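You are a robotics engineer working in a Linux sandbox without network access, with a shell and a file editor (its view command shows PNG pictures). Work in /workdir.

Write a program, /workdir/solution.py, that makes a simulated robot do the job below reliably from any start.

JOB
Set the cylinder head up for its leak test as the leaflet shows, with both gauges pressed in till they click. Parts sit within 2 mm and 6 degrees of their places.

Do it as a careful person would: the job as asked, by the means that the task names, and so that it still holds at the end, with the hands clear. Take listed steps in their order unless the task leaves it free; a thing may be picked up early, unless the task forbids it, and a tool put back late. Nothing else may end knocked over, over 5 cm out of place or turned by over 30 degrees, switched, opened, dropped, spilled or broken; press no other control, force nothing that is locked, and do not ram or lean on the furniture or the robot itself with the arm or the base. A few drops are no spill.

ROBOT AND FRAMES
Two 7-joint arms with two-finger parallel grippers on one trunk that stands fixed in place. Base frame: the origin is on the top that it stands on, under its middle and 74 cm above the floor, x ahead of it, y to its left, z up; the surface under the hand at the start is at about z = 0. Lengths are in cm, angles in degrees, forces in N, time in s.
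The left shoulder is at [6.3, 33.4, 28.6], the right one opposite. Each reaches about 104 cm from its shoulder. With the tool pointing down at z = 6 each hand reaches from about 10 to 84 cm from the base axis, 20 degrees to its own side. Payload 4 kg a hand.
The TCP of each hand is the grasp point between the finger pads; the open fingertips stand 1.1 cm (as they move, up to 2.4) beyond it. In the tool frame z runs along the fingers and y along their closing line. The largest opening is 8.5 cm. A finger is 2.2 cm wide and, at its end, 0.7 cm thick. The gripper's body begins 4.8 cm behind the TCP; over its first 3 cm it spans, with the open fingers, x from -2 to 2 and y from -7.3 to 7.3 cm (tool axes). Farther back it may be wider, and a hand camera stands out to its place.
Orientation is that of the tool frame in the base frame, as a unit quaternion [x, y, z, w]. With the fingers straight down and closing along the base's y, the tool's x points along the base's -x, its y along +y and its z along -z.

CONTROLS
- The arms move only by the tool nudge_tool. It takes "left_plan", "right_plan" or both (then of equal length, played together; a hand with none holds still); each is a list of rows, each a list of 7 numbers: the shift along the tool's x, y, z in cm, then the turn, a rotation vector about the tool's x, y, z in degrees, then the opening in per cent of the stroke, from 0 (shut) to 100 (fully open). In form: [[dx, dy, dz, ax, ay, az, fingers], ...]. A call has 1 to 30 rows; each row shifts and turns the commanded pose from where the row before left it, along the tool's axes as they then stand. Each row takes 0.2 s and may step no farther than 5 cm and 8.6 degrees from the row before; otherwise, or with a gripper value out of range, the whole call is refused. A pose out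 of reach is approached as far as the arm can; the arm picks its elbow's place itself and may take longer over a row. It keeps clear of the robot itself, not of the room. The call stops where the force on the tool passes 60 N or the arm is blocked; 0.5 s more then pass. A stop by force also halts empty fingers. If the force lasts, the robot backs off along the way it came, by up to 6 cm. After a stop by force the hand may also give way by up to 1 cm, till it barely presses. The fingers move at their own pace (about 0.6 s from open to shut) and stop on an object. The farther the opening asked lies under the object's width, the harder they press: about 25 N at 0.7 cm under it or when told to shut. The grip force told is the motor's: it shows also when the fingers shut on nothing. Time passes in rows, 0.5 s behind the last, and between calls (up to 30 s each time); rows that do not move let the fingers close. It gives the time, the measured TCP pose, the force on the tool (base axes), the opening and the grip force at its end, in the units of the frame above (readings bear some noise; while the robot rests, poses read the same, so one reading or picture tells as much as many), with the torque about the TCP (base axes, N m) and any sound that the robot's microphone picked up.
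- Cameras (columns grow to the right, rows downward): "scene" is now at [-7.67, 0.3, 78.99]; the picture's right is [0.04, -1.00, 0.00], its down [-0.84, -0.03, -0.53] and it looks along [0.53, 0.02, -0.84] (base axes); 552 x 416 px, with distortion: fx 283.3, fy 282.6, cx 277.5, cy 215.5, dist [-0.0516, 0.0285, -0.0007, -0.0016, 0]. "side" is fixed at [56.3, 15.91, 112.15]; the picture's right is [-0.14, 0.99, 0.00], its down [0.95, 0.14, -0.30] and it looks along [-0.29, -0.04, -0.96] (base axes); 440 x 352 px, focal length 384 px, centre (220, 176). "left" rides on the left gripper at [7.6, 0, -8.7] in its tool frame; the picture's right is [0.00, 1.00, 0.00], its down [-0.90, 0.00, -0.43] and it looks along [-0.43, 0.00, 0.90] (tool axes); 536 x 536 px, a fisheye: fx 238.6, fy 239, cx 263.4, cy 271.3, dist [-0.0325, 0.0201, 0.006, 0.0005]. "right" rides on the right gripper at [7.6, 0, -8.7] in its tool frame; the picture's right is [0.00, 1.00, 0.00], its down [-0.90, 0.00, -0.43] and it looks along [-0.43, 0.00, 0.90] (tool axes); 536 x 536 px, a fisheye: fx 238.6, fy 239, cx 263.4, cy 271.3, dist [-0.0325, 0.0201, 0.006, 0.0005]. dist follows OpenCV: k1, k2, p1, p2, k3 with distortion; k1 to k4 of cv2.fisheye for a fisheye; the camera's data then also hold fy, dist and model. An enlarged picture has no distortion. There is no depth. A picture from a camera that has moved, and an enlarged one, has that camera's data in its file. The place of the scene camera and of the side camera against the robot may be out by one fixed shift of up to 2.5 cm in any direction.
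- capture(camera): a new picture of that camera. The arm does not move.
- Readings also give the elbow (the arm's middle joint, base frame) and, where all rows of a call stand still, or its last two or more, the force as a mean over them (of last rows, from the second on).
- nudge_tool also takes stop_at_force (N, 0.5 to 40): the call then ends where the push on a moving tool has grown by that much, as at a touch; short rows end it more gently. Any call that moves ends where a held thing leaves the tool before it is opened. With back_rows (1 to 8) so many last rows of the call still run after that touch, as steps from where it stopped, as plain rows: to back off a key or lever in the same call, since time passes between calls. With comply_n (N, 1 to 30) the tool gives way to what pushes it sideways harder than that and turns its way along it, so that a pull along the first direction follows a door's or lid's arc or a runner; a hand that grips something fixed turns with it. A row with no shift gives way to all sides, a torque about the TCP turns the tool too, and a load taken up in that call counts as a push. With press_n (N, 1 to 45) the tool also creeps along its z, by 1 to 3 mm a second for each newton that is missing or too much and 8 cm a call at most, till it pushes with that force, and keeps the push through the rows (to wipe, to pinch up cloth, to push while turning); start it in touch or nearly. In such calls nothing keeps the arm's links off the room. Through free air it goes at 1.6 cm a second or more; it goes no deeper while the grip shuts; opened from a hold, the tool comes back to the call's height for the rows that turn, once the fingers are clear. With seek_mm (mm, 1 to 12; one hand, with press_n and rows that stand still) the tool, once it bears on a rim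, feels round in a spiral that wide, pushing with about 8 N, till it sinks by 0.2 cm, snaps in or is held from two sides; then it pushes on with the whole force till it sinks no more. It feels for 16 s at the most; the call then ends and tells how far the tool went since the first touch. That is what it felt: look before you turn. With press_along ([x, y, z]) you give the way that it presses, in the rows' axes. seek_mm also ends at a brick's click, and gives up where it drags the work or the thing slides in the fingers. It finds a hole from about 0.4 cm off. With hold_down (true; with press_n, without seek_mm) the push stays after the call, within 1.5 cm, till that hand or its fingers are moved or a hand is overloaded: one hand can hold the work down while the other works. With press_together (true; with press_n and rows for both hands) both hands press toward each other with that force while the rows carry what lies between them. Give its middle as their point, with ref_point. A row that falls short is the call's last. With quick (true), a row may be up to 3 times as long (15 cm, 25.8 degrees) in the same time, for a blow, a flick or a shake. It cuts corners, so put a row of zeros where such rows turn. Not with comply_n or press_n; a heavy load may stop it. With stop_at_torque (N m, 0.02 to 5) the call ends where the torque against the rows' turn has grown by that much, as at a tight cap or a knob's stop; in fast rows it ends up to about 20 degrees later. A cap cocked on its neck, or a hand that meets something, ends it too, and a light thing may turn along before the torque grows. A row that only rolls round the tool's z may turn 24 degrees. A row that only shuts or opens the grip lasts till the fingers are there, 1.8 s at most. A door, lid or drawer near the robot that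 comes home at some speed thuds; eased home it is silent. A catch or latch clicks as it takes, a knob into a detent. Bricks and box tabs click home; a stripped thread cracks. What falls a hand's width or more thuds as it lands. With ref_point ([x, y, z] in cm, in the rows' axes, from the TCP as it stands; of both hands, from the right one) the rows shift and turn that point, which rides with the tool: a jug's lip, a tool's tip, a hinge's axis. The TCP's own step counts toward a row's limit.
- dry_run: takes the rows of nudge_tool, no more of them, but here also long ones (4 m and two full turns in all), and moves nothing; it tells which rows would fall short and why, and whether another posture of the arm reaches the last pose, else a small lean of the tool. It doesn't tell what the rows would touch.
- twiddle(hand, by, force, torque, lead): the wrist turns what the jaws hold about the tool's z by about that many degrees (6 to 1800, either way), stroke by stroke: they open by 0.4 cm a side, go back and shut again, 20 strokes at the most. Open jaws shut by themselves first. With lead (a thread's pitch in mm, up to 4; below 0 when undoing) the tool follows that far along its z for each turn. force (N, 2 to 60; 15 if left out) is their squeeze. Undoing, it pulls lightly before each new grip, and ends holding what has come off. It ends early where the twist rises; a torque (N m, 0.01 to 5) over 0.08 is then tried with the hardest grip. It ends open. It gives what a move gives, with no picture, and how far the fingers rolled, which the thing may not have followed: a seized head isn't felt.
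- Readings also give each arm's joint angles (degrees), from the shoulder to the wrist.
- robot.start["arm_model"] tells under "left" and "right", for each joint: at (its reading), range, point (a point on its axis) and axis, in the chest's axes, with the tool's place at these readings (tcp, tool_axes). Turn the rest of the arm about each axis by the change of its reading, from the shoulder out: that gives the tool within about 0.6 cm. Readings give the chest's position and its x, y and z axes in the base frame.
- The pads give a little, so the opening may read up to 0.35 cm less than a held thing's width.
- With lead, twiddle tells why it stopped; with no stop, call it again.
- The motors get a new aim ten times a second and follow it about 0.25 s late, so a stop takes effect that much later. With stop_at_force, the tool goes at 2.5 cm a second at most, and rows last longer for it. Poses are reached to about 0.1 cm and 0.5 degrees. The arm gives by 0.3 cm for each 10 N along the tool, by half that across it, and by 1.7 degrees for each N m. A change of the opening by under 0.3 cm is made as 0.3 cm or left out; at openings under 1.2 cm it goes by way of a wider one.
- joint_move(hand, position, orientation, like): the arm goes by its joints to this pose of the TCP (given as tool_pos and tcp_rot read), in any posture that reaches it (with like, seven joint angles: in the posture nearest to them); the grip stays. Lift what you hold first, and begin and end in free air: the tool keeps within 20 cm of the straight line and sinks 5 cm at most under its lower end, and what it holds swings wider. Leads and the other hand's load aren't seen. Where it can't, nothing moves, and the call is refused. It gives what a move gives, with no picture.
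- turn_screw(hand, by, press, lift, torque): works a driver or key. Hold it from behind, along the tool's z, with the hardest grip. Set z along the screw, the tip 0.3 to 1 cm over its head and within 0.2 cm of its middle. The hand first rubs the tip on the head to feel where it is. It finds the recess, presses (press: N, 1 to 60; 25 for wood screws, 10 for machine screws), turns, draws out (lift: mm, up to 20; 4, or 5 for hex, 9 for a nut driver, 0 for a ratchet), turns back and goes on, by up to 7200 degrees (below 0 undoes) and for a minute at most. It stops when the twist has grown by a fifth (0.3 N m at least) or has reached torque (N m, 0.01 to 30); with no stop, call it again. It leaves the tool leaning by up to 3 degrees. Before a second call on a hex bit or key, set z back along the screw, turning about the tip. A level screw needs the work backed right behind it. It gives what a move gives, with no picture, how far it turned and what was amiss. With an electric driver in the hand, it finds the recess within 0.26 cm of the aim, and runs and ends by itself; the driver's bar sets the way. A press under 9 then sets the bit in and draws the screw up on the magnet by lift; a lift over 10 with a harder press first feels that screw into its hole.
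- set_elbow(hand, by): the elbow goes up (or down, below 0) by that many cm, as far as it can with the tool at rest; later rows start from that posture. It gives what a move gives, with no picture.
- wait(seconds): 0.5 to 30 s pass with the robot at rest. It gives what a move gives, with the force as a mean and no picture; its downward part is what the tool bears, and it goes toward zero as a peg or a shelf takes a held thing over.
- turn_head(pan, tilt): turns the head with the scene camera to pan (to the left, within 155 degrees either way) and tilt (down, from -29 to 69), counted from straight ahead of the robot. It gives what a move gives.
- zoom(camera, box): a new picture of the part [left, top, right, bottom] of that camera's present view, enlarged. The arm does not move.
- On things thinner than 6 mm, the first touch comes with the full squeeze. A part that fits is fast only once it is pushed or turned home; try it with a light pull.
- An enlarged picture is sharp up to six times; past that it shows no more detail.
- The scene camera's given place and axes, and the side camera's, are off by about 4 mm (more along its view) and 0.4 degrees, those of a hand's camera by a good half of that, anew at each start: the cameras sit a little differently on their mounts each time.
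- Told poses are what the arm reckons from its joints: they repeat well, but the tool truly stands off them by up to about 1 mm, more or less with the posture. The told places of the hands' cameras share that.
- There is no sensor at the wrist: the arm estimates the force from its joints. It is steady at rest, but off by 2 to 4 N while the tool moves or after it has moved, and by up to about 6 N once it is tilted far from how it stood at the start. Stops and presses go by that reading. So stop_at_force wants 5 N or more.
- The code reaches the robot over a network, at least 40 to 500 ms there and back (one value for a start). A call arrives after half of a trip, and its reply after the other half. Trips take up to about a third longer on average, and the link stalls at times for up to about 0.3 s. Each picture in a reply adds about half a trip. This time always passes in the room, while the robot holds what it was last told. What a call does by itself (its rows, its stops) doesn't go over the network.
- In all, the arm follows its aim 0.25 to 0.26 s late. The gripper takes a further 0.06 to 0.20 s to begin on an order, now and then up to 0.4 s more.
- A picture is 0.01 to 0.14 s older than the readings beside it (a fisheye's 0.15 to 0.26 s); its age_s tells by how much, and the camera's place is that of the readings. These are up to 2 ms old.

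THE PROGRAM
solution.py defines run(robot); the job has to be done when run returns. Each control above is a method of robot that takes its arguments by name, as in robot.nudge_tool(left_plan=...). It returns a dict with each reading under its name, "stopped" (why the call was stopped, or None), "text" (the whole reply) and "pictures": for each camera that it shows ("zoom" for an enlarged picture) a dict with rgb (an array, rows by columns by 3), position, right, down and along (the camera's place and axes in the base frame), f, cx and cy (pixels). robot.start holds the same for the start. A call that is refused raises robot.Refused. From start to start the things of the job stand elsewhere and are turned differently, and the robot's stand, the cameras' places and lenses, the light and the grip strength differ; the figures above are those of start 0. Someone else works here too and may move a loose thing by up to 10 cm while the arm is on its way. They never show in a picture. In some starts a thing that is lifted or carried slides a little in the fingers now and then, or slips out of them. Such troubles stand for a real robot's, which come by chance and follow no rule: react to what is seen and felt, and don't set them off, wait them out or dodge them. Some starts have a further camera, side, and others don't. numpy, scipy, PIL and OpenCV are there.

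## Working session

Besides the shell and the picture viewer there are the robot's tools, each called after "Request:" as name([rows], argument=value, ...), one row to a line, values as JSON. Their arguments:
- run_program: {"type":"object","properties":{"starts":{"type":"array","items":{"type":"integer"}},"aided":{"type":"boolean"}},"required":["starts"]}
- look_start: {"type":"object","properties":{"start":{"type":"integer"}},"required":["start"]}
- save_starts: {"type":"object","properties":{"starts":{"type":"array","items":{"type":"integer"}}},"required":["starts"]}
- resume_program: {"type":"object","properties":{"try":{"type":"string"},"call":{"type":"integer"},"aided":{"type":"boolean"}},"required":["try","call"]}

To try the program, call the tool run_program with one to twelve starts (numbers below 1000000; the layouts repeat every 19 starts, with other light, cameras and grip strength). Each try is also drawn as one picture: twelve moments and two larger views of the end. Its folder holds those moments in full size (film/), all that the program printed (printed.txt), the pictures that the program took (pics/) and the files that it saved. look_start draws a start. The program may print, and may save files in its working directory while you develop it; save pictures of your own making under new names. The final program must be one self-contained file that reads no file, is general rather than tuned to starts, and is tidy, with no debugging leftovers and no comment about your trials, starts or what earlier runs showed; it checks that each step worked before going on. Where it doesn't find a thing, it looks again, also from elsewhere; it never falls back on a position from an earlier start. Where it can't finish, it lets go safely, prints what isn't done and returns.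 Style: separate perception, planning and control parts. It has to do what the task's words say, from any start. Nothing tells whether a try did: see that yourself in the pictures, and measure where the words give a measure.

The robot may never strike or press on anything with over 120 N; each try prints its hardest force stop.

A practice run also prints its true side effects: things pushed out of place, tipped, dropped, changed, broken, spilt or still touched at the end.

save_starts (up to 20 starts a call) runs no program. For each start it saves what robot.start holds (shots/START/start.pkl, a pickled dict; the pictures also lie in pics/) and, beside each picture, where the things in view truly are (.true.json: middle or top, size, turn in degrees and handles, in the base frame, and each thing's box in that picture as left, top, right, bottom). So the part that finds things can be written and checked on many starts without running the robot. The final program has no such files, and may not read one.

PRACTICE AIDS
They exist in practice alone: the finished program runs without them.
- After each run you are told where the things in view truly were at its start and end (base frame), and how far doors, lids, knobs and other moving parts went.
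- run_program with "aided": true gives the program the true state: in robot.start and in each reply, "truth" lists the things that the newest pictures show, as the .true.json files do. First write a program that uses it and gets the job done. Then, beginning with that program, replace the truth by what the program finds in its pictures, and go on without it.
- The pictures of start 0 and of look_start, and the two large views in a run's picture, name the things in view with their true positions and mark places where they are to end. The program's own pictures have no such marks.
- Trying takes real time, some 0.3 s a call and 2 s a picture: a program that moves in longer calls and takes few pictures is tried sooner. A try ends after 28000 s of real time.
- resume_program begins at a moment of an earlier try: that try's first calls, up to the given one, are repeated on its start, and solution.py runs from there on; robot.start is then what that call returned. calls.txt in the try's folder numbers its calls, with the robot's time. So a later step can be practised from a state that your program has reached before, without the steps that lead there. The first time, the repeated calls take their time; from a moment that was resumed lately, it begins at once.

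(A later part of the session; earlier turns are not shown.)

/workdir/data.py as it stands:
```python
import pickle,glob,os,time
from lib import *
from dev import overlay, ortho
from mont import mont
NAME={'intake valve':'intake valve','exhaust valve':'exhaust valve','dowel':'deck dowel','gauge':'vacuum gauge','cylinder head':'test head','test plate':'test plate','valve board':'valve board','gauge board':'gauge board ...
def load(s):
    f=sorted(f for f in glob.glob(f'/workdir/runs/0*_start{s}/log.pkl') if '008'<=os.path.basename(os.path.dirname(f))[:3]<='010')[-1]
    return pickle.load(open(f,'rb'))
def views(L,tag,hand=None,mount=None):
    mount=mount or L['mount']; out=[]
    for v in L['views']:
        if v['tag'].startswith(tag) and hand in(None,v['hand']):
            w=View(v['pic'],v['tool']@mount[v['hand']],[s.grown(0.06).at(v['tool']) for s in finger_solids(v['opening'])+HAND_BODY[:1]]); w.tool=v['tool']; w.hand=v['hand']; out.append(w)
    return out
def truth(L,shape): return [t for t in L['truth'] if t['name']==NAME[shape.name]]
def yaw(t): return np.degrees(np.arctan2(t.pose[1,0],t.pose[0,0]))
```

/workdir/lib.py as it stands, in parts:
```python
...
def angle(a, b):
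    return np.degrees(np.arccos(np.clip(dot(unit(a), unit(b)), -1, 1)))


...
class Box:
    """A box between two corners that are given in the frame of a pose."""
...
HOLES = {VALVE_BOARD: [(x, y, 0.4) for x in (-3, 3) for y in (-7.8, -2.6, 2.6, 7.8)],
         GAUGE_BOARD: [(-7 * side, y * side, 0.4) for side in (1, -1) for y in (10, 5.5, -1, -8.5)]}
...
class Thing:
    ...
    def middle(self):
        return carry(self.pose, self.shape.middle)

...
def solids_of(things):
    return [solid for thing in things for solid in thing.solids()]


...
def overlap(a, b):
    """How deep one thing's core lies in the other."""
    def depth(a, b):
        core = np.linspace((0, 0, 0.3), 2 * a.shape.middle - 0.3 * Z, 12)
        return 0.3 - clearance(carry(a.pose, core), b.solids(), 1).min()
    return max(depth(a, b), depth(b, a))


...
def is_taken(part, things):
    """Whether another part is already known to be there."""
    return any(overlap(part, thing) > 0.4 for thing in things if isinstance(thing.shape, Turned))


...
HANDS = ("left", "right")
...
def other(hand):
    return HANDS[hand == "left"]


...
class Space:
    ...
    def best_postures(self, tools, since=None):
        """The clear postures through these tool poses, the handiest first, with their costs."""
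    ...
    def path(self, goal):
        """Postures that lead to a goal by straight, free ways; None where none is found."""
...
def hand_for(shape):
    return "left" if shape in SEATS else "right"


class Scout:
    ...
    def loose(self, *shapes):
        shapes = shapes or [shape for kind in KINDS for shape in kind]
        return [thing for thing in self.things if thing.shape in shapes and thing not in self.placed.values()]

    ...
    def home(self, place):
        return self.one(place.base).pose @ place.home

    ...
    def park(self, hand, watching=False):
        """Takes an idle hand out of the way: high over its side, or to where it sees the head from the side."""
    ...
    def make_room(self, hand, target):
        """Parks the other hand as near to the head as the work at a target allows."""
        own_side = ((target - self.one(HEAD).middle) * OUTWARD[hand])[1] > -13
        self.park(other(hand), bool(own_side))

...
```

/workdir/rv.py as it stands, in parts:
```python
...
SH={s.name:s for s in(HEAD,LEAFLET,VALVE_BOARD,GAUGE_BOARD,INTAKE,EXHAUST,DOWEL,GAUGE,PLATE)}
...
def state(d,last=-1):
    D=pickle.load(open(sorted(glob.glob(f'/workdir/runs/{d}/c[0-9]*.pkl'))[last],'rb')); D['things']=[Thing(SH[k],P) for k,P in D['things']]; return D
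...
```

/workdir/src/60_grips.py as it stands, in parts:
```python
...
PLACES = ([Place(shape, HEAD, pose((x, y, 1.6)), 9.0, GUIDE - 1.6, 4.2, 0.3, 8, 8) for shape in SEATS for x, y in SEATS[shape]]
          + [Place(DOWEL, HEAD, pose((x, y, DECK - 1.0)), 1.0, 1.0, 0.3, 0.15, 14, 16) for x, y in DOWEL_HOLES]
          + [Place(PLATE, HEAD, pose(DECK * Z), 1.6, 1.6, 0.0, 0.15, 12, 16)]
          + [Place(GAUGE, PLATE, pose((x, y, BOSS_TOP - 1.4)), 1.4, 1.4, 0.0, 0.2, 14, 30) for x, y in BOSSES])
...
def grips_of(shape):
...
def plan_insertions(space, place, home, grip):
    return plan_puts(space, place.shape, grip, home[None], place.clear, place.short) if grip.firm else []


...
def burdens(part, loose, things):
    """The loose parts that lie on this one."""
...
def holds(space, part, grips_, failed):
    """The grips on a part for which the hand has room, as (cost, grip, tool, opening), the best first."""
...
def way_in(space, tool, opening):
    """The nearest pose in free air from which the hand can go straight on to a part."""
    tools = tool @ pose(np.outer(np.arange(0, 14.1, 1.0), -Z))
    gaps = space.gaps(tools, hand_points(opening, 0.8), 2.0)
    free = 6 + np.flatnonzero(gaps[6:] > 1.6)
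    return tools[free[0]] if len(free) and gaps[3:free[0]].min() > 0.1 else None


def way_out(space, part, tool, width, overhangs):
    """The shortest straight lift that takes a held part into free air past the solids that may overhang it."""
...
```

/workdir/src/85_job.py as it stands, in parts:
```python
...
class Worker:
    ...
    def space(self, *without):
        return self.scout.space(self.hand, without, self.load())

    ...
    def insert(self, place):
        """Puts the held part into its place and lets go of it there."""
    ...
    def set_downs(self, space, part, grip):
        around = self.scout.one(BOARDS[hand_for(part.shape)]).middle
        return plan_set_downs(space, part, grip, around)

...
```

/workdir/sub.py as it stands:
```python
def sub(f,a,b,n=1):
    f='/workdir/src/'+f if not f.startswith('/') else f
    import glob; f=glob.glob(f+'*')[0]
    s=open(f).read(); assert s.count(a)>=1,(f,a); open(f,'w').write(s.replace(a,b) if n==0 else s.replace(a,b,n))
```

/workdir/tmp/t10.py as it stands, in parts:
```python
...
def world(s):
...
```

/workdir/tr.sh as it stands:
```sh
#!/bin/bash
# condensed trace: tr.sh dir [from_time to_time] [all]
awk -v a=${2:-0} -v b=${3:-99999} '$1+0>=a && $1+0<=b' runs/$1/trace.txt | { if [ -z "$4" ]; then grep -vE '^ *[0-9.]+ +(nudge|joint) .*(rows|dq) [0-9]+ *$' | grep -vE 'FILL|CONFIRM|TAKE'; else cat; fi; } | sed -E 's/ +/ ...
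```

Request:
run_program(starts=[0,1,4,5,6,8], aided=true)

```text
start 0: the program ran to its end; ended at 1782 s after 933 calls; force stops 0; side effects: none; picture: runs/018_start0/film.png
truly, at the start (base frame, cm): intake valve middle [26.7, 40.7, 0.9], turned -180.0 degrees; intake valve middle [37.0, 36.6, 4.8], turned -90.0 degrees; intake valve middle [25.3, 32.0, 0.9], turned -135.0 degrees; intake valve middle [35.4, 21.7, 2.5], turned -110.0 degrees; exhaust valve middle [37.0, 41.8, 4.8], turned -90.0 degrees; exhaust valve middle [31.0, 36.6, 4.8], turned -90.0 degrees; exhaust valve middle [42.5, 33.4, 0.8], turned 175.0 degrees; exhaust valve middle [31.0, 26.2, 4.8], turned -90.0 degrees; deck dowel middle [29.1, -22.8, 1.7], turned -45.0 degrees; deck dowel middle [35.1, -11.7, 1.3], turned 124.0 degrees; test plate middle [47.0, -23.4, 3.6], turned -168.0 degrees; vacuum gauge middle [29.4, -29.4, 2.7], turned -87.0 degrees; vacuum gauge middle [25.2, -41.3, 2.3], turned -4.0 degrees; valve board middle [34.0, 34.0, 1.7], turned -90.0 degrees; test head middle [32.5, 5.0, 5.3], turned -90.0 degrees; leak test leaflet middle [60.3, 10.2, 13.3], turned -92.0 degrees
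truly, at the end (base frame, cm): intake valve middle [34.5, 12.6, 6.0], turned -60.0 degrees; intake valve middle [34.6, -2.6, 6.0], turned -169.0 degrees; intake valve middle [34.6, 1.6, 6.0], turned -15.0 degrees; intake valve middle [34.6, 8.4, 6.0], turned 124.0 degrees; exhaust valve middle [30.5, -2.6, 6.0], turned 180.0 degrees; exhaust valve middle [30.5, 1.5, 6.0], turned -148.0 degrees; exhaust valve middle [30.4, 12.6, 6.0], turned -93.0 degrees; exhaust valve middle [30.5, 8.4, 6.0], turned -104.0 degrees; deck dowel middle [36.5, -6.4, 10.9], turned -12.0 degrees; deck dowel middle [28.5, 16.4, 10.9], turned 148.0 degrees; test plate middle [32.5, 5.0, 12.9], turned -90.0 degrees; vacuum gauge middle [32.5, -1.2, 14.1], turned -99.0 degrees; vacuum gauge middle [32.6, 11.2, 14.1], turned 46.0 degrees
Setback: the intake valve slipped out
Setback: the intake valve does not go in
Setback: the left arm was stopped: stopped (left hand): the held thing left the tool; the commanded pose is now the measured one
Setback: the intake valve slipped out
Setback: the left arm was stopped: stopped (left hand): the held thing left the tool; the commanded pose is now the measured one
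Setback: the exhaust valve slipped out
The head is set up for its leak test.

start 1: the program ran to its end; ended at 1220 s after 648 calls; force stops 0; side effects: none; picture: runs/018_start1/film.png
truly, at the start (base frame, cm): intake valve middle [23.0, 52.4, 4.8], turned -87.0 degrees; intake valve middle [29.2, 47.5, 4.8], turned -87.0 degrees; intake valve middle [23.5, 42.0, 4.8], turned -87.0 degrees; intake valve middle [33.9, 36.9, 2.6], turned 174.0 degrees; exhaust valve middle [28.9, 52.7, 4.8], turned -87.0 degrees; exhaust valve middle [23.2, 47.2, 4.8], turned -87.0 degrees; exhaust valve middle [29.5, 42.3, 4.8], turned -87.0 degrees; exhaust valve middle [18.1, 35.0, 4.4], turned 55.0 degrees; deck dowel middle [24.9, -1.6, 1.3], turned 161.0 degrees; deck dowel middle [28.0, -15.4, 1.7], turned -81.0 degrees; test plate middle [42.8, -29.1, 3.7], turned -82.0 degrees; vacuum gauge middle [29.0, -21.8, 2.7], turned -81.0 degrees; vacuum gauge middle [30.2, -29.2, 2.7], turned -81.0 degrees; test head middle [27.5, 15.0, 5.3], turned -90.0 degrees; leak test leaflet middle [56.3, 21.5, 13.3], turned -92.0 degrees; gauge board middle [35.8, -19.8, 0.7], turned -81.0 degrees
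truly, at the end (base frame, cm): intake valve middle [29.5, 18.5, 6.0], turned -165.0 degrees; intake valve middle [29.5, 11.5, 6.0], turned -165.0 degrees; intake valve middle [29.5, 7.4, 6.0], turned -136.0 degrees; intake valve middle [29.5, 22.5, 6.0], turned -108.0 degrees; exhaust valve middle [25.5, 18.4, 6.0], turned -134.0 degrees; exhaust valve middle [25.5, 11.5, 6.0], turned -128.0 degrees; exhaust valve middle [25.5, 7.4, 6.0], turned -165.0 degrees; exhaust valve middle [25.4, 22.6, 6.0], turned 137.0 degrees; deck dowel middle [31.5, 3.6, 10.9], turned -65.0 degrees; test plate middle [42.8, -29.1, 3.7], turned -82.0 degrees; vacuum gauge middle [29.0, -21.8, 2.7], turned -81.0 degrees; vacuum gauge middle [30.2, -29.2, 2.7], turned -81.0 degrees; leak test leaflet middle [56.3, 21.5, 13.3], turned -92.0 degrees; test head middle [27.5, 15.0, 5.3], turned -90.0 degrees; valve board middle [26.4, 44.8, 1.7], turned -87.0 degrees
Setback: no test plate can be gripped
Setback: no test plate can be gripped
Setback: no test plate can be gripped
DEV STOP

start 4: the program ran to its end; ended at 1551 s after 800 calls; force stops 0; side effects: none; picture: runs/018_start4/film.png
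truly, at the start (base frame, cm): intake valve middle [20.2, 35.3, 0.9], turned 179.0 degrees; intake valve middle [30.6, 31.4, 4.8], turned -95.0 degrees; intake valve middle [24.2, 26.7, 4.8], turned -95.0 degrees; intake valve middle [29.7, 21.0, 4.8], turned -95.0 degrees; exhaust valve middle [31.1, 36.5, 4.8], turned -95.0 degrees; exhaust valve middle [24.6, 31.9, 4.8], turned -95.0 degrees; exhaust valve middle [30.2, 26.2, 4.8], turned -95.0 degrees; exhaust valve middle [19.3, 19.9, 0.8], turned 27.0 degrees; deck dowel middle [21.9, -23.9, 1.7], turned -88.0 degrees; deck dowel middle [22.1, -28.4, 1.7], turned -88.0 degrees; test plate middle [41.2, -34.5, 3.5], turned 103.0 degrees; vacuum gauge middle [22.2, -34.9, 2.7], turned -88.0 degrees; vacuum gauge middle [22.4, -42.4, 2.7], turned -88.0 degrees; leak test leaflet middle [55.0, 7.4, 13.3], turned -94.0 degrees; valve board middle [27.4, 29.0, 1.7], turned -95.0 degrees; test head middle [27.5, 0.0, 5.3], turned -90.0 degrees
truly, at the end (base frame, cm): intake valve middle [29.5, 7.5, 6.0], turned -48.0 degrees; intake valve middle [29.6, -7.6, 6.0], turned -145.0 degrees; intake valve middle [29.5, -3.4, 6.0], turned -169.0 degrees; intake valve middle [29.6, 3.5, 6.0], turned -113.0 degrees; exhaust valve middle [25.5, -7.5, 6.0], turned 134.0 degrees; exhaust valve middle [25.5, -3.5, 6.0], turned -170.0 degrees; exhaust valve middle [25.5, 3.5, 6.0], turned -138.0 degrees; exhaust valve middle [25.5, 7.5, 6.0], turned -20.0 degrees; deck dowel middle [31.5, -11.4, 10.9], turned -109.0 degrees; deck dowel middle [23.5, 11.4, 10.9], turned -133.0 degrees; test plate middle [27.5, 0.0, 12.9], turned 90.0 degrees; vacuum gauge middle [27.5, -6.2, 14.1], turned -13.0 degrees; vacuum gauge middle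 [27.5, 6.2, 14.1], turned -67.0 degrees
Setback: the left arm was stopped: stopped (left hand): the held thing left the tool; the commanded pose is now the measured one
Setback: the intake valve slipped out
Setback: the exhaust valve slipped out
The head is set up for its leak test.

start 5: the program ran to its end; ended at 1235 s after 669 calls; force stops 0; side effects: none; picture: runs/018_start5/film.png
truly, at the start (base frame, cm): intake valve middle [27.0, 47.4, 0.9], turned -50.0 degrees; intake valve middle [37.0, 36.6, 4.8], turned -90.0 degrees; intake valve middle [31.0, 31.4, 4.8], turned -90.0 degrees; intake valve middle [34.0, 23.3, 4.4], turned -100.0 degrees; exhaust valve middle [39.3, 52.1, 0.8], turned -143.0 degrees; exhaust valve middle [26.2, 38.9, 0.8], turned -163.0 degrees; exhaust valve middle [37.0, 31.4, 4.8], turned -90.0 degrees; exhaust valve middle [14.5, 22.3, 0.8], turned -100.0 degrees; deck dowel middle [31.0, -11.6, 1.3], turned -144.0 degrees; deck dowel middle [29.5, -21.0, 1.7], turned -90.0 degrees; test plate middle [48.0, -28.2, 3.6], turned -48.0 degrees; vacuum gauge middle [29.5, -27.5, 2.7], turned -90.0 degrees; vacuum gauge middle [24.7, -39.6, 2.3], turned 118.0 degrees; valve board middle [34.0, 34.0, 1.7], turned -90.0 degrees; leak test leaflet middle [61.4, 13.7, 13.3], turned -87.0 degrees; test head middle [32.5, 5.0, 5.3], turned -90.0 degrees
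truly, at the end (base frame, cm): intake valve middle [34.5, 12.6, 6.0], turned -148.0 degrees; intake valve middle [34.6, 1.5, 6.0], turned -144.0 degrees; intake valve middle [34.6, -2.5, 6.0], turned -138.0 degrees; intake valve middle [34.6, 8.5, 6.0], turned -126.0 degrees; exhaust valve middle [30.5, 8.4, 6.0], turned -97.0 degrees; exhaust valve middle [30.4, 1.5, 6.0], turned 96.0 degrees; exhaust valve middle [30.5, -2.6, 6.0], turned -159.0 degrees; exhaust valve middle [30.4, 12.5, 6.0], turned 48.0 degrees; deck dowel middle [28.5, 16.4, 10.9], turned -124.0 degrees; deck dowel middle [36.5, -6.4, 10.9], turned -79.0 degrees; test plate middle [32.4, 4.9, 12.9], turned 90.0 degrees; vacuum gauge middle [32.4, -1.3, 14.1], turned -90.0 degrees; vacuum gauge middle [32.4, 11.1, 14.1], turned 118.0 degrees
Setback: the exhaust valve is not where it was
The head is set up for its leak test.

start 6: the program ran to its end; ended at 998 s after 578 calls; force stops 0; side effects: none; picture: runs/018_start6/film.png
truly, at the start (base frame, cm): intake valve middle [27.2, 49.2, 4.8], turned -101.0 degrees; intake valve middle [37.3, 43.8, 2.5], turned -73.0 degrees; intake valve middle [25.2, 39.0, 4.8], turned -101.0 degrees; intake valve middle [30.6, 28.8, 3.1], turned -16.0 degrees; exhaust valve middle [37.3, 49.3, 0.8], turned -158.0 degrees; exhaust valve middle [26.2, 44.1, 4.8], turned -101.0 degrees; exhaust valve middle [34.3, 37.4, 4.4], turned 29.0 degrees; exhaust valve middle [24.2, 33.8, 4.8], turned -101.0 degrees; deck dowel middle [32.1, -36.3, 1.3], turned -93.0 degrees; deck dowel middle [34.8, -6.5, 1.3], turned -177.0 degrees; test plate middle [35.5, -21.5, 3.7], turned -90.0 degrees; vacuum gauge middle [24.5, -22.5,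 2.7], turned -90.0 degrees; vacuum gauge middle [19.9, -33.5, 2.3], turned -127.0 degrees; test head middle [27.5, 10.0, 5.3], turned -90.0 degrees; leak test leaflet middle [55.5, 20.5, 13.3], turned -85.0 degrees; valve board middle [28.6, 40.9, 1.7], turned -101.0 degrees
truly, at the end (base frame, cm): intake valve middle [29.6, 6.6, 6.0], turned 174.0 degrees; intake valve middle [29.5, 17.6, 6.0], turned 33.0 degrees; intake valve middle [29.6, 2.4, 6.0], turned -122.0 degrees; intake valve middle [29.5, 13.5, 6.0], turned 101.0 degrees; exhaust valve middle [25.4, 17.5, 6.0], turned -44.0 degrees; exhaust valve middle [25.4, 6.5, 6.0], turned 174.0 degrees; exhaust valve middle [25.5, 13.5, 6.0], turned -38.0 degrees; exhaust valve middle [25.5, 2.4, 6.0], turned -135.0 degrees; deck dowel middle [31.5, -1.4, 10.9], turned -19.0 degrees; deck dowel middle [23.5, 21.4, 10.9], turned -136.0 degrees; test plate middle [35.5, -21.5, 3.7], turned -90.0 degrees; vacuum gauge middle [24.5, -22.5, 2.7], turned -90.0 degrees; vacuum gauge middle [19.9, -33.5, 2.3], turned -127.0 degrees; valve board middle [28.6, 40.9, 1.7], turned -101.0 degrees; test head middle [27.5, 10.0, 5.3], turned -90.0 degrees; leak test leaflet middle [55.5, 20.5, 13.3], turned -85.0 degrees
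Setback: no test plate can be gripped
Setback: no test plate can be gripped
Setback: no test plate can be gripped
DEV STOP

start 8: the program ran to its end; ended at 941 s after 588 calls; force stops 0; side effects: none; picture: runs/018_start8/film.png
truly, at the start (base frame, cm): intake valve middle [27.2, 37.9, 4.8], turned -94.0 degrees; intake valve middle [32.9, 32.3, 4.8], turned -94.0 degrees; intake valve middle [26.6, 27.5, 4.8], turned -94.0 degrees; intake valve middle [32.3, 21.9, 4.8], turned -94.0 degrees; exhaust valve middle [33.2, 37.5, 4.8], turned -94.0 degrees; exhaust valve middle [26.9, 32.7, 4.8], turned -94.0 degrees; exhaust valve middle [32.6, 27.1, 4.8], turned -94.0 degrees; exhaust valve middle [26.3, 22.3, 4.8], turned -94.0 degrees; deck dowel middle [23.3, -22.1, 1.7], turned -89.0 degrees; deck dowel middle [23.3, -26.6, 1.7], turned -89.0 degrees; test plate middle [38.9, -33.7, 3.7], turned -60.0 degrees; vacuum gauge middle [23.4, -33.1, 2.7], turned -89.0 degrees; vacuum gauge middle [20.9, -46.3, 2.3], turned -19.0 degrees; leak test leaflet middle [56.4, 4.3, 13.3], turned -89.0 degrees; test head middle [27.5, 0.0, 5.3], turned -90.0 degrees; valve board middle [29.8, 29.9, 1.7], turned -94.0 degrees
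truly, at the end (base frame, cm): intake valve middle [29.5, -7.6, 6.0], turned -151.0 degrees; intake valve middle [29.5, -3.4, 6.0], turned -165.0 degrees; intake valve middle [29.5, 3.5, 6.0], turned -128.0 degrees; intake valve middle [29.5, 7.5, 6.0], turned -119.0 degrees; exhaust valve middle [25.4, -7.6, 6.0], turned 174.0 degrees; exhaust valve middle [25.5, -3.4, 6.0], turned -138.0 degrees; exhaust valve middle [25.4, 3.4, 6.0], turned -128.0 degrees; exhaust valve middle [25.5, 7.5, 6.0], turned -115.0 degrees; deck dowel middle [31.5, -11.4, 10.9], turned -119.0 degrees; deck dowel middle [23.5, 11.4, 10.9], turned 47.0 degrees; test plate middle [27.5, 0.0, 12.9], turned 90.0 degrees; vacuum gauge middle [27.5, -6.2, 14.1], turned -100.0 degrees; vacuum gauge middle [27.5, 6.2, 14.1], turned 12.0 degrees
The head is set up for its leak test.
```

```bash
cd /workdir; sort -k2 -n -r tmp/mem.txt | head -1; grep -h 'FINISH\|DEV STOP' -B1 runs/018_*/trace.txt | grep -o 'real [0-9]*' | tr '\n' ' '; for s in 1 6; do grep -E "found.*'t |picks test|fixture gauge" runs/018_start$s/trace.txt | head -5 | cut -c1-200; done; cat > tmp/why.py <<'EOF'
# why is there no pick?  why.py run-dir shape [checkpoint index]
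import sys; sys.path.insert(0,'/workdir'); sys.path.insert(0,'/workdir/tmp')
from t10 import *
from rv import state
np.set_printoptions(precision=2,suppress=True,linewidth=200)
def restore(d,i=-1):
    s=int(d.split('start')[1])%19; job=world(s); sc=job.scout; St=state(d,i); sc.things=St['things']; sc.placed={PLACES[a]:sc.things[b] for a,b in St['placed'].items()}
    sc.wall=Box(*St['wall']); sc.unseen={k:Box(*b) for k,b in St['unseen'].items()}; job.worker.failed=St['failed']
    for h in HANDS: sc.park(h)
    return job
if __name__=='__main__':
  job=restore(sys.argv[1],int(sys.argv[3]) if len(sys.argv)>3 else -1); sc=job.scout; shape=SH[sys.argv[2]]
  print([(t.shape.name[0],t.middle.round(1).tolist(),round(angle(t.axis,Z))) for t in sc.loose()])
  for part in sc.loose(shape):
   for hand in (hand_for(shape),other(hand_for(shape))):
    sc.make_room(hand,part.middle); sp=sc.space(hand,[part])
    print(hand,part.middle,part.axis,'burdens',[t.shape.name for t in burdens(part,sc.loose(),sc.things)])
    H=holds(sp,part,grips_of(shape),[]); print(len(H))
    place=[p for p in PLACES if p.shape is shape and p not in sc.placed][0]
    over=solids_of(t for t in sc.things if t is not part and t.shape not in HOLES)
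    for cost,g,tool,op in H[:4]:
        z=g.tool[:3,2]
        print('%.2f'%cost,'w',g.width,'pitch %.0f'%np.degrees(np.arctan2(-z[0],-z[2])),tool[:3,2].round(2),op,'post',len(sp.best_postures([tool])[1]),'in',way_in(sp,tool,op) is not None,'out',way_out(sp,part,tool,g.width,over),'puts',len(plan_insertions(sp,place,sc.home(place),g)),len(job.worker.set_downs(sp,part,g)))
EOF
export OMP_NUM_THREADS=1; python3 tmp/why.py 018_start1 "test plate"; python3 tmp/why.py 018_start6 "test plate"
```

```text
20:01:58 2245 451 435 387 331 302 206
real 1121 real 1060 real 906 real 632   59.0   fixture gauge board 0.88 [ 35.9  -19.74   1.4 ] t5
 983.4   fixture gauge board 0.92 [ 35.84 -19.88   1.4 ] t4
 983.4   found v 111r 112r 113r 114r 115r [1] ['t 0.84/1.00 [ 42.9 -29.2   2.3] 0', 't 0.84/1.00 [ 42.9 -29.2   2.3] 0'] t9
1116.5   picks test plate [ 42.87 -29.22   2.33] 0 0  t0.4
1116.5   picks test plate [ 42.87 -29.22   2.33] 0 0  t0.4
  55.0   fixture gauge board 0.93 [ 31.41 -21.72   1.4 ] t5
 754.3   fixture gauge board 0.94 [ 31.45 -21.58   1.41] t6
 754.3   found v 89r 90r 91r 92r 93r [1] ['t 0.88/1.00 [ 35.5 -21.5   2.4] 0', 't 0.89/1.00 [ 35.5 -21.5   2.4] 0'] t8
 894.8   picks test plate [ 35.46 -21.55   2.42] 0 0  t0.3
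 894.8   picks test plate [ 35.46 -21.55   2.42] 0 0  t0.2
[('t', [42.9, -29.2, 2.3], 0), ('t', [42.9, -29.2, 2.3], 0), ('g', [29.0, -21.9, 2.7], 0), ('g', [30.2, -29.4, 2.7], 0)]
right [ 42.86 -29.21   2.33] [-0.01  0.    1.  ] burdens []
0
left [ 42.86 -29.21   2.33] [-0.01  0.    1.  ] burdens []
0
right [ 42.86 -29.21   2.33] [-0.01  0.    1.  ] burdens ['test plate']
0
left [ 42.86 -29.21   2.33] [-0.01  0.    1.  ] burdens ['test plate']
0
[('t', [35.5, -21.5, 2.4], 0), ('t', [35.5, -21.5, 2.4], 0), ('g', [24.5, -22.5, 2.7], 1), ('g', [19.8, -33.6, 2.3], 0)]
right [ 35.47 -21.54   2.42] [0. 0. 1.] burdens ['test plate']
0
left [ 35.47 -21.54   2.42] [0. 0. 1.] burdens ['test plate']
0
right [ 35.47 -21.54   2.42] [0. 0. 1.] burdens []
0
left [ 35.47 -21.54   2.42] [0. 0. 1.] burdens []
0
```

```bash
cd /workdir; cat > tmp/e1.py <<'EOF'
from sub import sub
sub('40','''    return any(overlap(part, thing) > 0.4 for thing in things if isinstance(thing.shape, Turned))''',
'''    rivals = [thing for thing in things if isinstance(thing.shape, Turned) or thing.shape is part.shape]
    return any(overlap(part, thing) > 0.4 for thing in rivals)''')
EOF
python3 tmp/e1.py; grep -n TROUBLE runs/018_start{0,4,5}/trace.txt | cut -c1-120; t=$(grep -m1 'TROUBLE.*not go in' runs/018_start0/trace.txt | awk '{print int($1)}'); W=190 ./tr.sh 018_start0 $((t-230)) $((t+130)) | head -70
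```

```text
runs/018_start0/trace.txt:69: 302.4 !! TROUBLE the intake valve slipped out
runs/018_start0/trace.txt:237: 851.6 !! TROUBLE the intake valve does not go in
runs/018_start0/trace.txt:243: 860.2 !! TROUBLE the left arm was stopped: stopped (left hand): the held thing left the t
runs/018_start0/trace.txt:245: 860.2 !! TROUBLE the intake valve slipped out
runs/018_start0/trace.txt:389:1242.7 !! TROUBLE the left arm was stopped: stopped (left hand): the held thing left the t
runs/018_start0/trace.txt:391:1242.7 !! TROUBLE the exhaust valve slipped out
runs/018_start4/trace.txt:153: 527.9 !! TROUBLE the left arm was stopped: stopped (left hand): the held thing left the t
runs/018_start4/trace.txt:155: 527.9 !! TROUBLE the intake valve slipped out
runs/018_start4/trace.txt:272: 845.5 !! TROUBLE the exhaust valve slipped out
runs/018_start5/trace.txt:220: 657.3 !! TROUBLE the exhaust valve is not where it was
 638.3 spot v 65l intake 0.73 [26.67 40.66 0.96] d [0.05 0.02 -0.] 0.5
 648.7 in_hand v 66l 0.83 tip [26.16 36.32 5.64] d [-0.6 -0. -0.69] turn 0.8 lean 80.1 | reg t0.6
 648.7 PUT_DOWN | call 315 real 421
 662.5 SURVEY left [52.03 42.92 0.] 13 | call 320 real 428
 691.1 picks intake [52.34 42.61 0.96] 81 18 w3.2 pitch -60 op 4.8 cost 2.6 z[-0. -0.36 -0.93] lift [0. 0. 4.] t7.2
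 709.4 spot v 67l 68l 69l 70l 71l 72l intake 0.91 [52.42 42.62 0.96] d [0.08 0.01 -0.] 1.0
 720.9 in_hand v 73l 0.78 tip [52.5 38.25 4.3] d [-0.01 0.02 0.01] turn 0.1 lean 81.1 | reg t0.0
 720.9 INSERT intake | call 353 real 455
 733.5 in_hand v 74l 75r 0.71 tip [34.76 12.43 13.7] d [-0.13 -0.11 0.12] turn 0.6 lean 0.3 | reg 0.49 [0.08 0.07 0.01] 0.66 [-0.11 0.29 0.01] t0.1
 737.8 in_hand v 76l 77r 0.83 tip [34.54 12.47 11.3] d [0. -0.02 0.02] turn 0.2 lean 0.2 | reg 0.44 [0.07 0.07 0.] 0.61 [-0.1 0.28 0.01] t0.0
 747.9 in_hand v 78l 0.72 tip [33.11 11.32 3.9] d [-1.28 -1.21 0.31] turn 6.7 lean 6.9 | reg t0.3
 754.9 in_hand v 79l 80r 0.79 tip [34.56 12.54 11.33] d [0.06 0.03 -0.01] turn 0.3 lean 0.4 | reg 0.48 [0.04 0.1 0.] 0.73 [-0.11 0.29 0.01] t0.1
 765.0 in_hand v 81l 0.78 tip [33.39 11.76 1.85] d [-1.03 -0.81 -1.69] turn 2.0 lean 2.2 | reg t4.9
 773.4 in_hand v 82l 83r 0.84 tip [34.53 12.61 11.22] d [-0.06 -0.06 0.01] turn 0.2 lean 0.3 | reg 0.46 [0.07 0.1 -0.] 0.63 [-0.11 0.28 0.01] t0.0
 779.1 nudge l [36.03 13.78 17.51] F [1. -2. -1.] op 3.15 rows 29 stopped in row 18 (left hand): the force on the tool changed by as much as was asked; the commanded pose now l 
 783.6 in_hand v 84l 85r 0.78 tip [34.84 12.65 11.28] d [0.08 0.08 -0.02] turn 0.6 lean 0.5 | reg 0.56 [0.01 0.1 0.01] 0.65 [-0.11 0.29 0.01] t0.1
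 793.8 in_hand v 86l 0.80 tip [33.4 11.64 1.83] d [-1.02 -0.9 -1.67] turn 1.6 lean 1.4 | reg t4.0
 802.3 in_hand v 87l 88r 0.81 tip [34.39 12.68 11.25] d [0.12 0.07 0.01] turn 0.7 lean 0.7 | reg 0.57 [0.03 0.1 0.01] 0.62 [-0.1 0.28 0.01] t0.0
 812.6 in_hand v 89l 0.76 tip [34.59 12.68 2.16] d [-0.01 0. -1.46] turn 1.1 lean 1.1 | reg t1.5
 822.5 in_hand v 90l 91r 0.79 tip [34.63 12.67 11.25] d [-0.21 -0.24 0.01] turn 1.5 lean 1.5 | reg 0.49 [0.08 0.1 -0.] 0.66 [-0.11 0.29 0.01] t0.1
 828.2 nudge l [35.48 13.47 17.53] F [0. -3. -0.] op 3.15 rows 30 stopped in row 18 (left hand): the force on the tool changed by as much as was asked; the commanded pose now l 
 834.0 in_hand v 92l 93r 0.84 tip [34.46 12.28 11.26] d [0.02 0. 0.] turn 0.1 lean 0.3 | reg 0.47 [0.1 0.08 -0.] 0.71 [-0.11 0.29 0.01] t0.1
 839.3 nudge l [35.52 13.96 17.52] F [1. -0. 0.] op 3.15 rows 29 stopped in row 16 (left hand): the force on the tool changed by as much as was asked; the commanded pose now l 
 843.8 in_hand v 94l 95r 0.82 tip [34.49 12.91 11.24] d [0.04 0.03 -0.] turn 0.1 lean 0.1 | reg 0.51 [0.05 0.11 0.] 0.57 [-0.1 0.28 0.01] t0.0
 849.6 nudge l [35.87 13.37 17.51] F [1. -2. -1.] op 3.15 rows 30 stopped in row 19 (left hand): the force on the tool changed by as much as was asked; the commanded pose now l 
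 851.6 !! TROUBLE the intake does not go in
 853.6 PUT_DOWN | call 423 real 540
 860.2 joint l [48.83 38.97 7.94] F [2. 1. -1.] op 0.0 dq 2 stopped (left hand): the held thing left the tool; the commanded pose is now the measured one 
 860.2 !! TROUBLE the left arm was stopped: stopped (left hand): the held thing left the tool; the commanded pose is now the measured one
 860.2 !! TROUBLE the intake slipped out
 860.2 SURVEY left [34.03 33.92 0.] 24 | call 425 real 543
 892.2 fixture board 0.85 [34. 34.04 3.41] t4
 892.2 found v 96l 97l 98l 99l 100l [1, 0] ['i 0.76/0.27 [51.4 41.9 1.] 81'] t18
 892.2 picks intake [51.4 41.92 0.96] 81 18 w3.2 pitch -60 op 4.8 cost 2.7 z[0.26 0.25 -0.93] lift [0. 0. 4.] t4.9
 924.4 spot v 101l intake 0.73 [51.43 41.92 0.96] d [0.03 0.01 -0.] 0.1
 935.4 in_hand v 102l 0.84 tip [54.55 44.94 4.26] d [0.04 -0.01 -0.02] turn 0.2 lean 80.6 | reg t0.0
 935.4 INSERT intake | call 471 real 601
 947.1 in_hand v 103l 104r 0.78 tip [34.64 12.45 13.6] d [-0.05 -0.05 -0.04] turn 0.3 lean 0.3 | reg 0.65 [0.01 0.03 0.01] 0.66 [-0.1 0.28 0.01] t0.1
 952.6 in_hand v 105l 106r 0.82 tip [34.68 12.5 11.24] d [-0. 0.01 -0.] turn 0.1 lean 0.2 | reg 0.71 [-0. 0.02 0.02] 0.66 [-0.1 0.28 0.01] t0.1
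 962.9 in_hand v 107l 0.77 tip [34.32 11.8 3.55] d [-0.18 -0.82 0.1] turn 4.1 lean 4.0 | reg t0.3
 975.6 in_place v 108l 109r intake 0.75 [-0. 0. 0.04] lean 0.2 | reg 0.94 [0.03 -0.01 0.] 0.71 [-0.05 0.26 0.01]
 975.6 picks exhaust [37.04 41.82 4.81] 0 18 w2.7 pitch -0 op 4.3 cost 1.3 z[0. 0.01 -1.] lift [0. 0. 6.] t4.5
```

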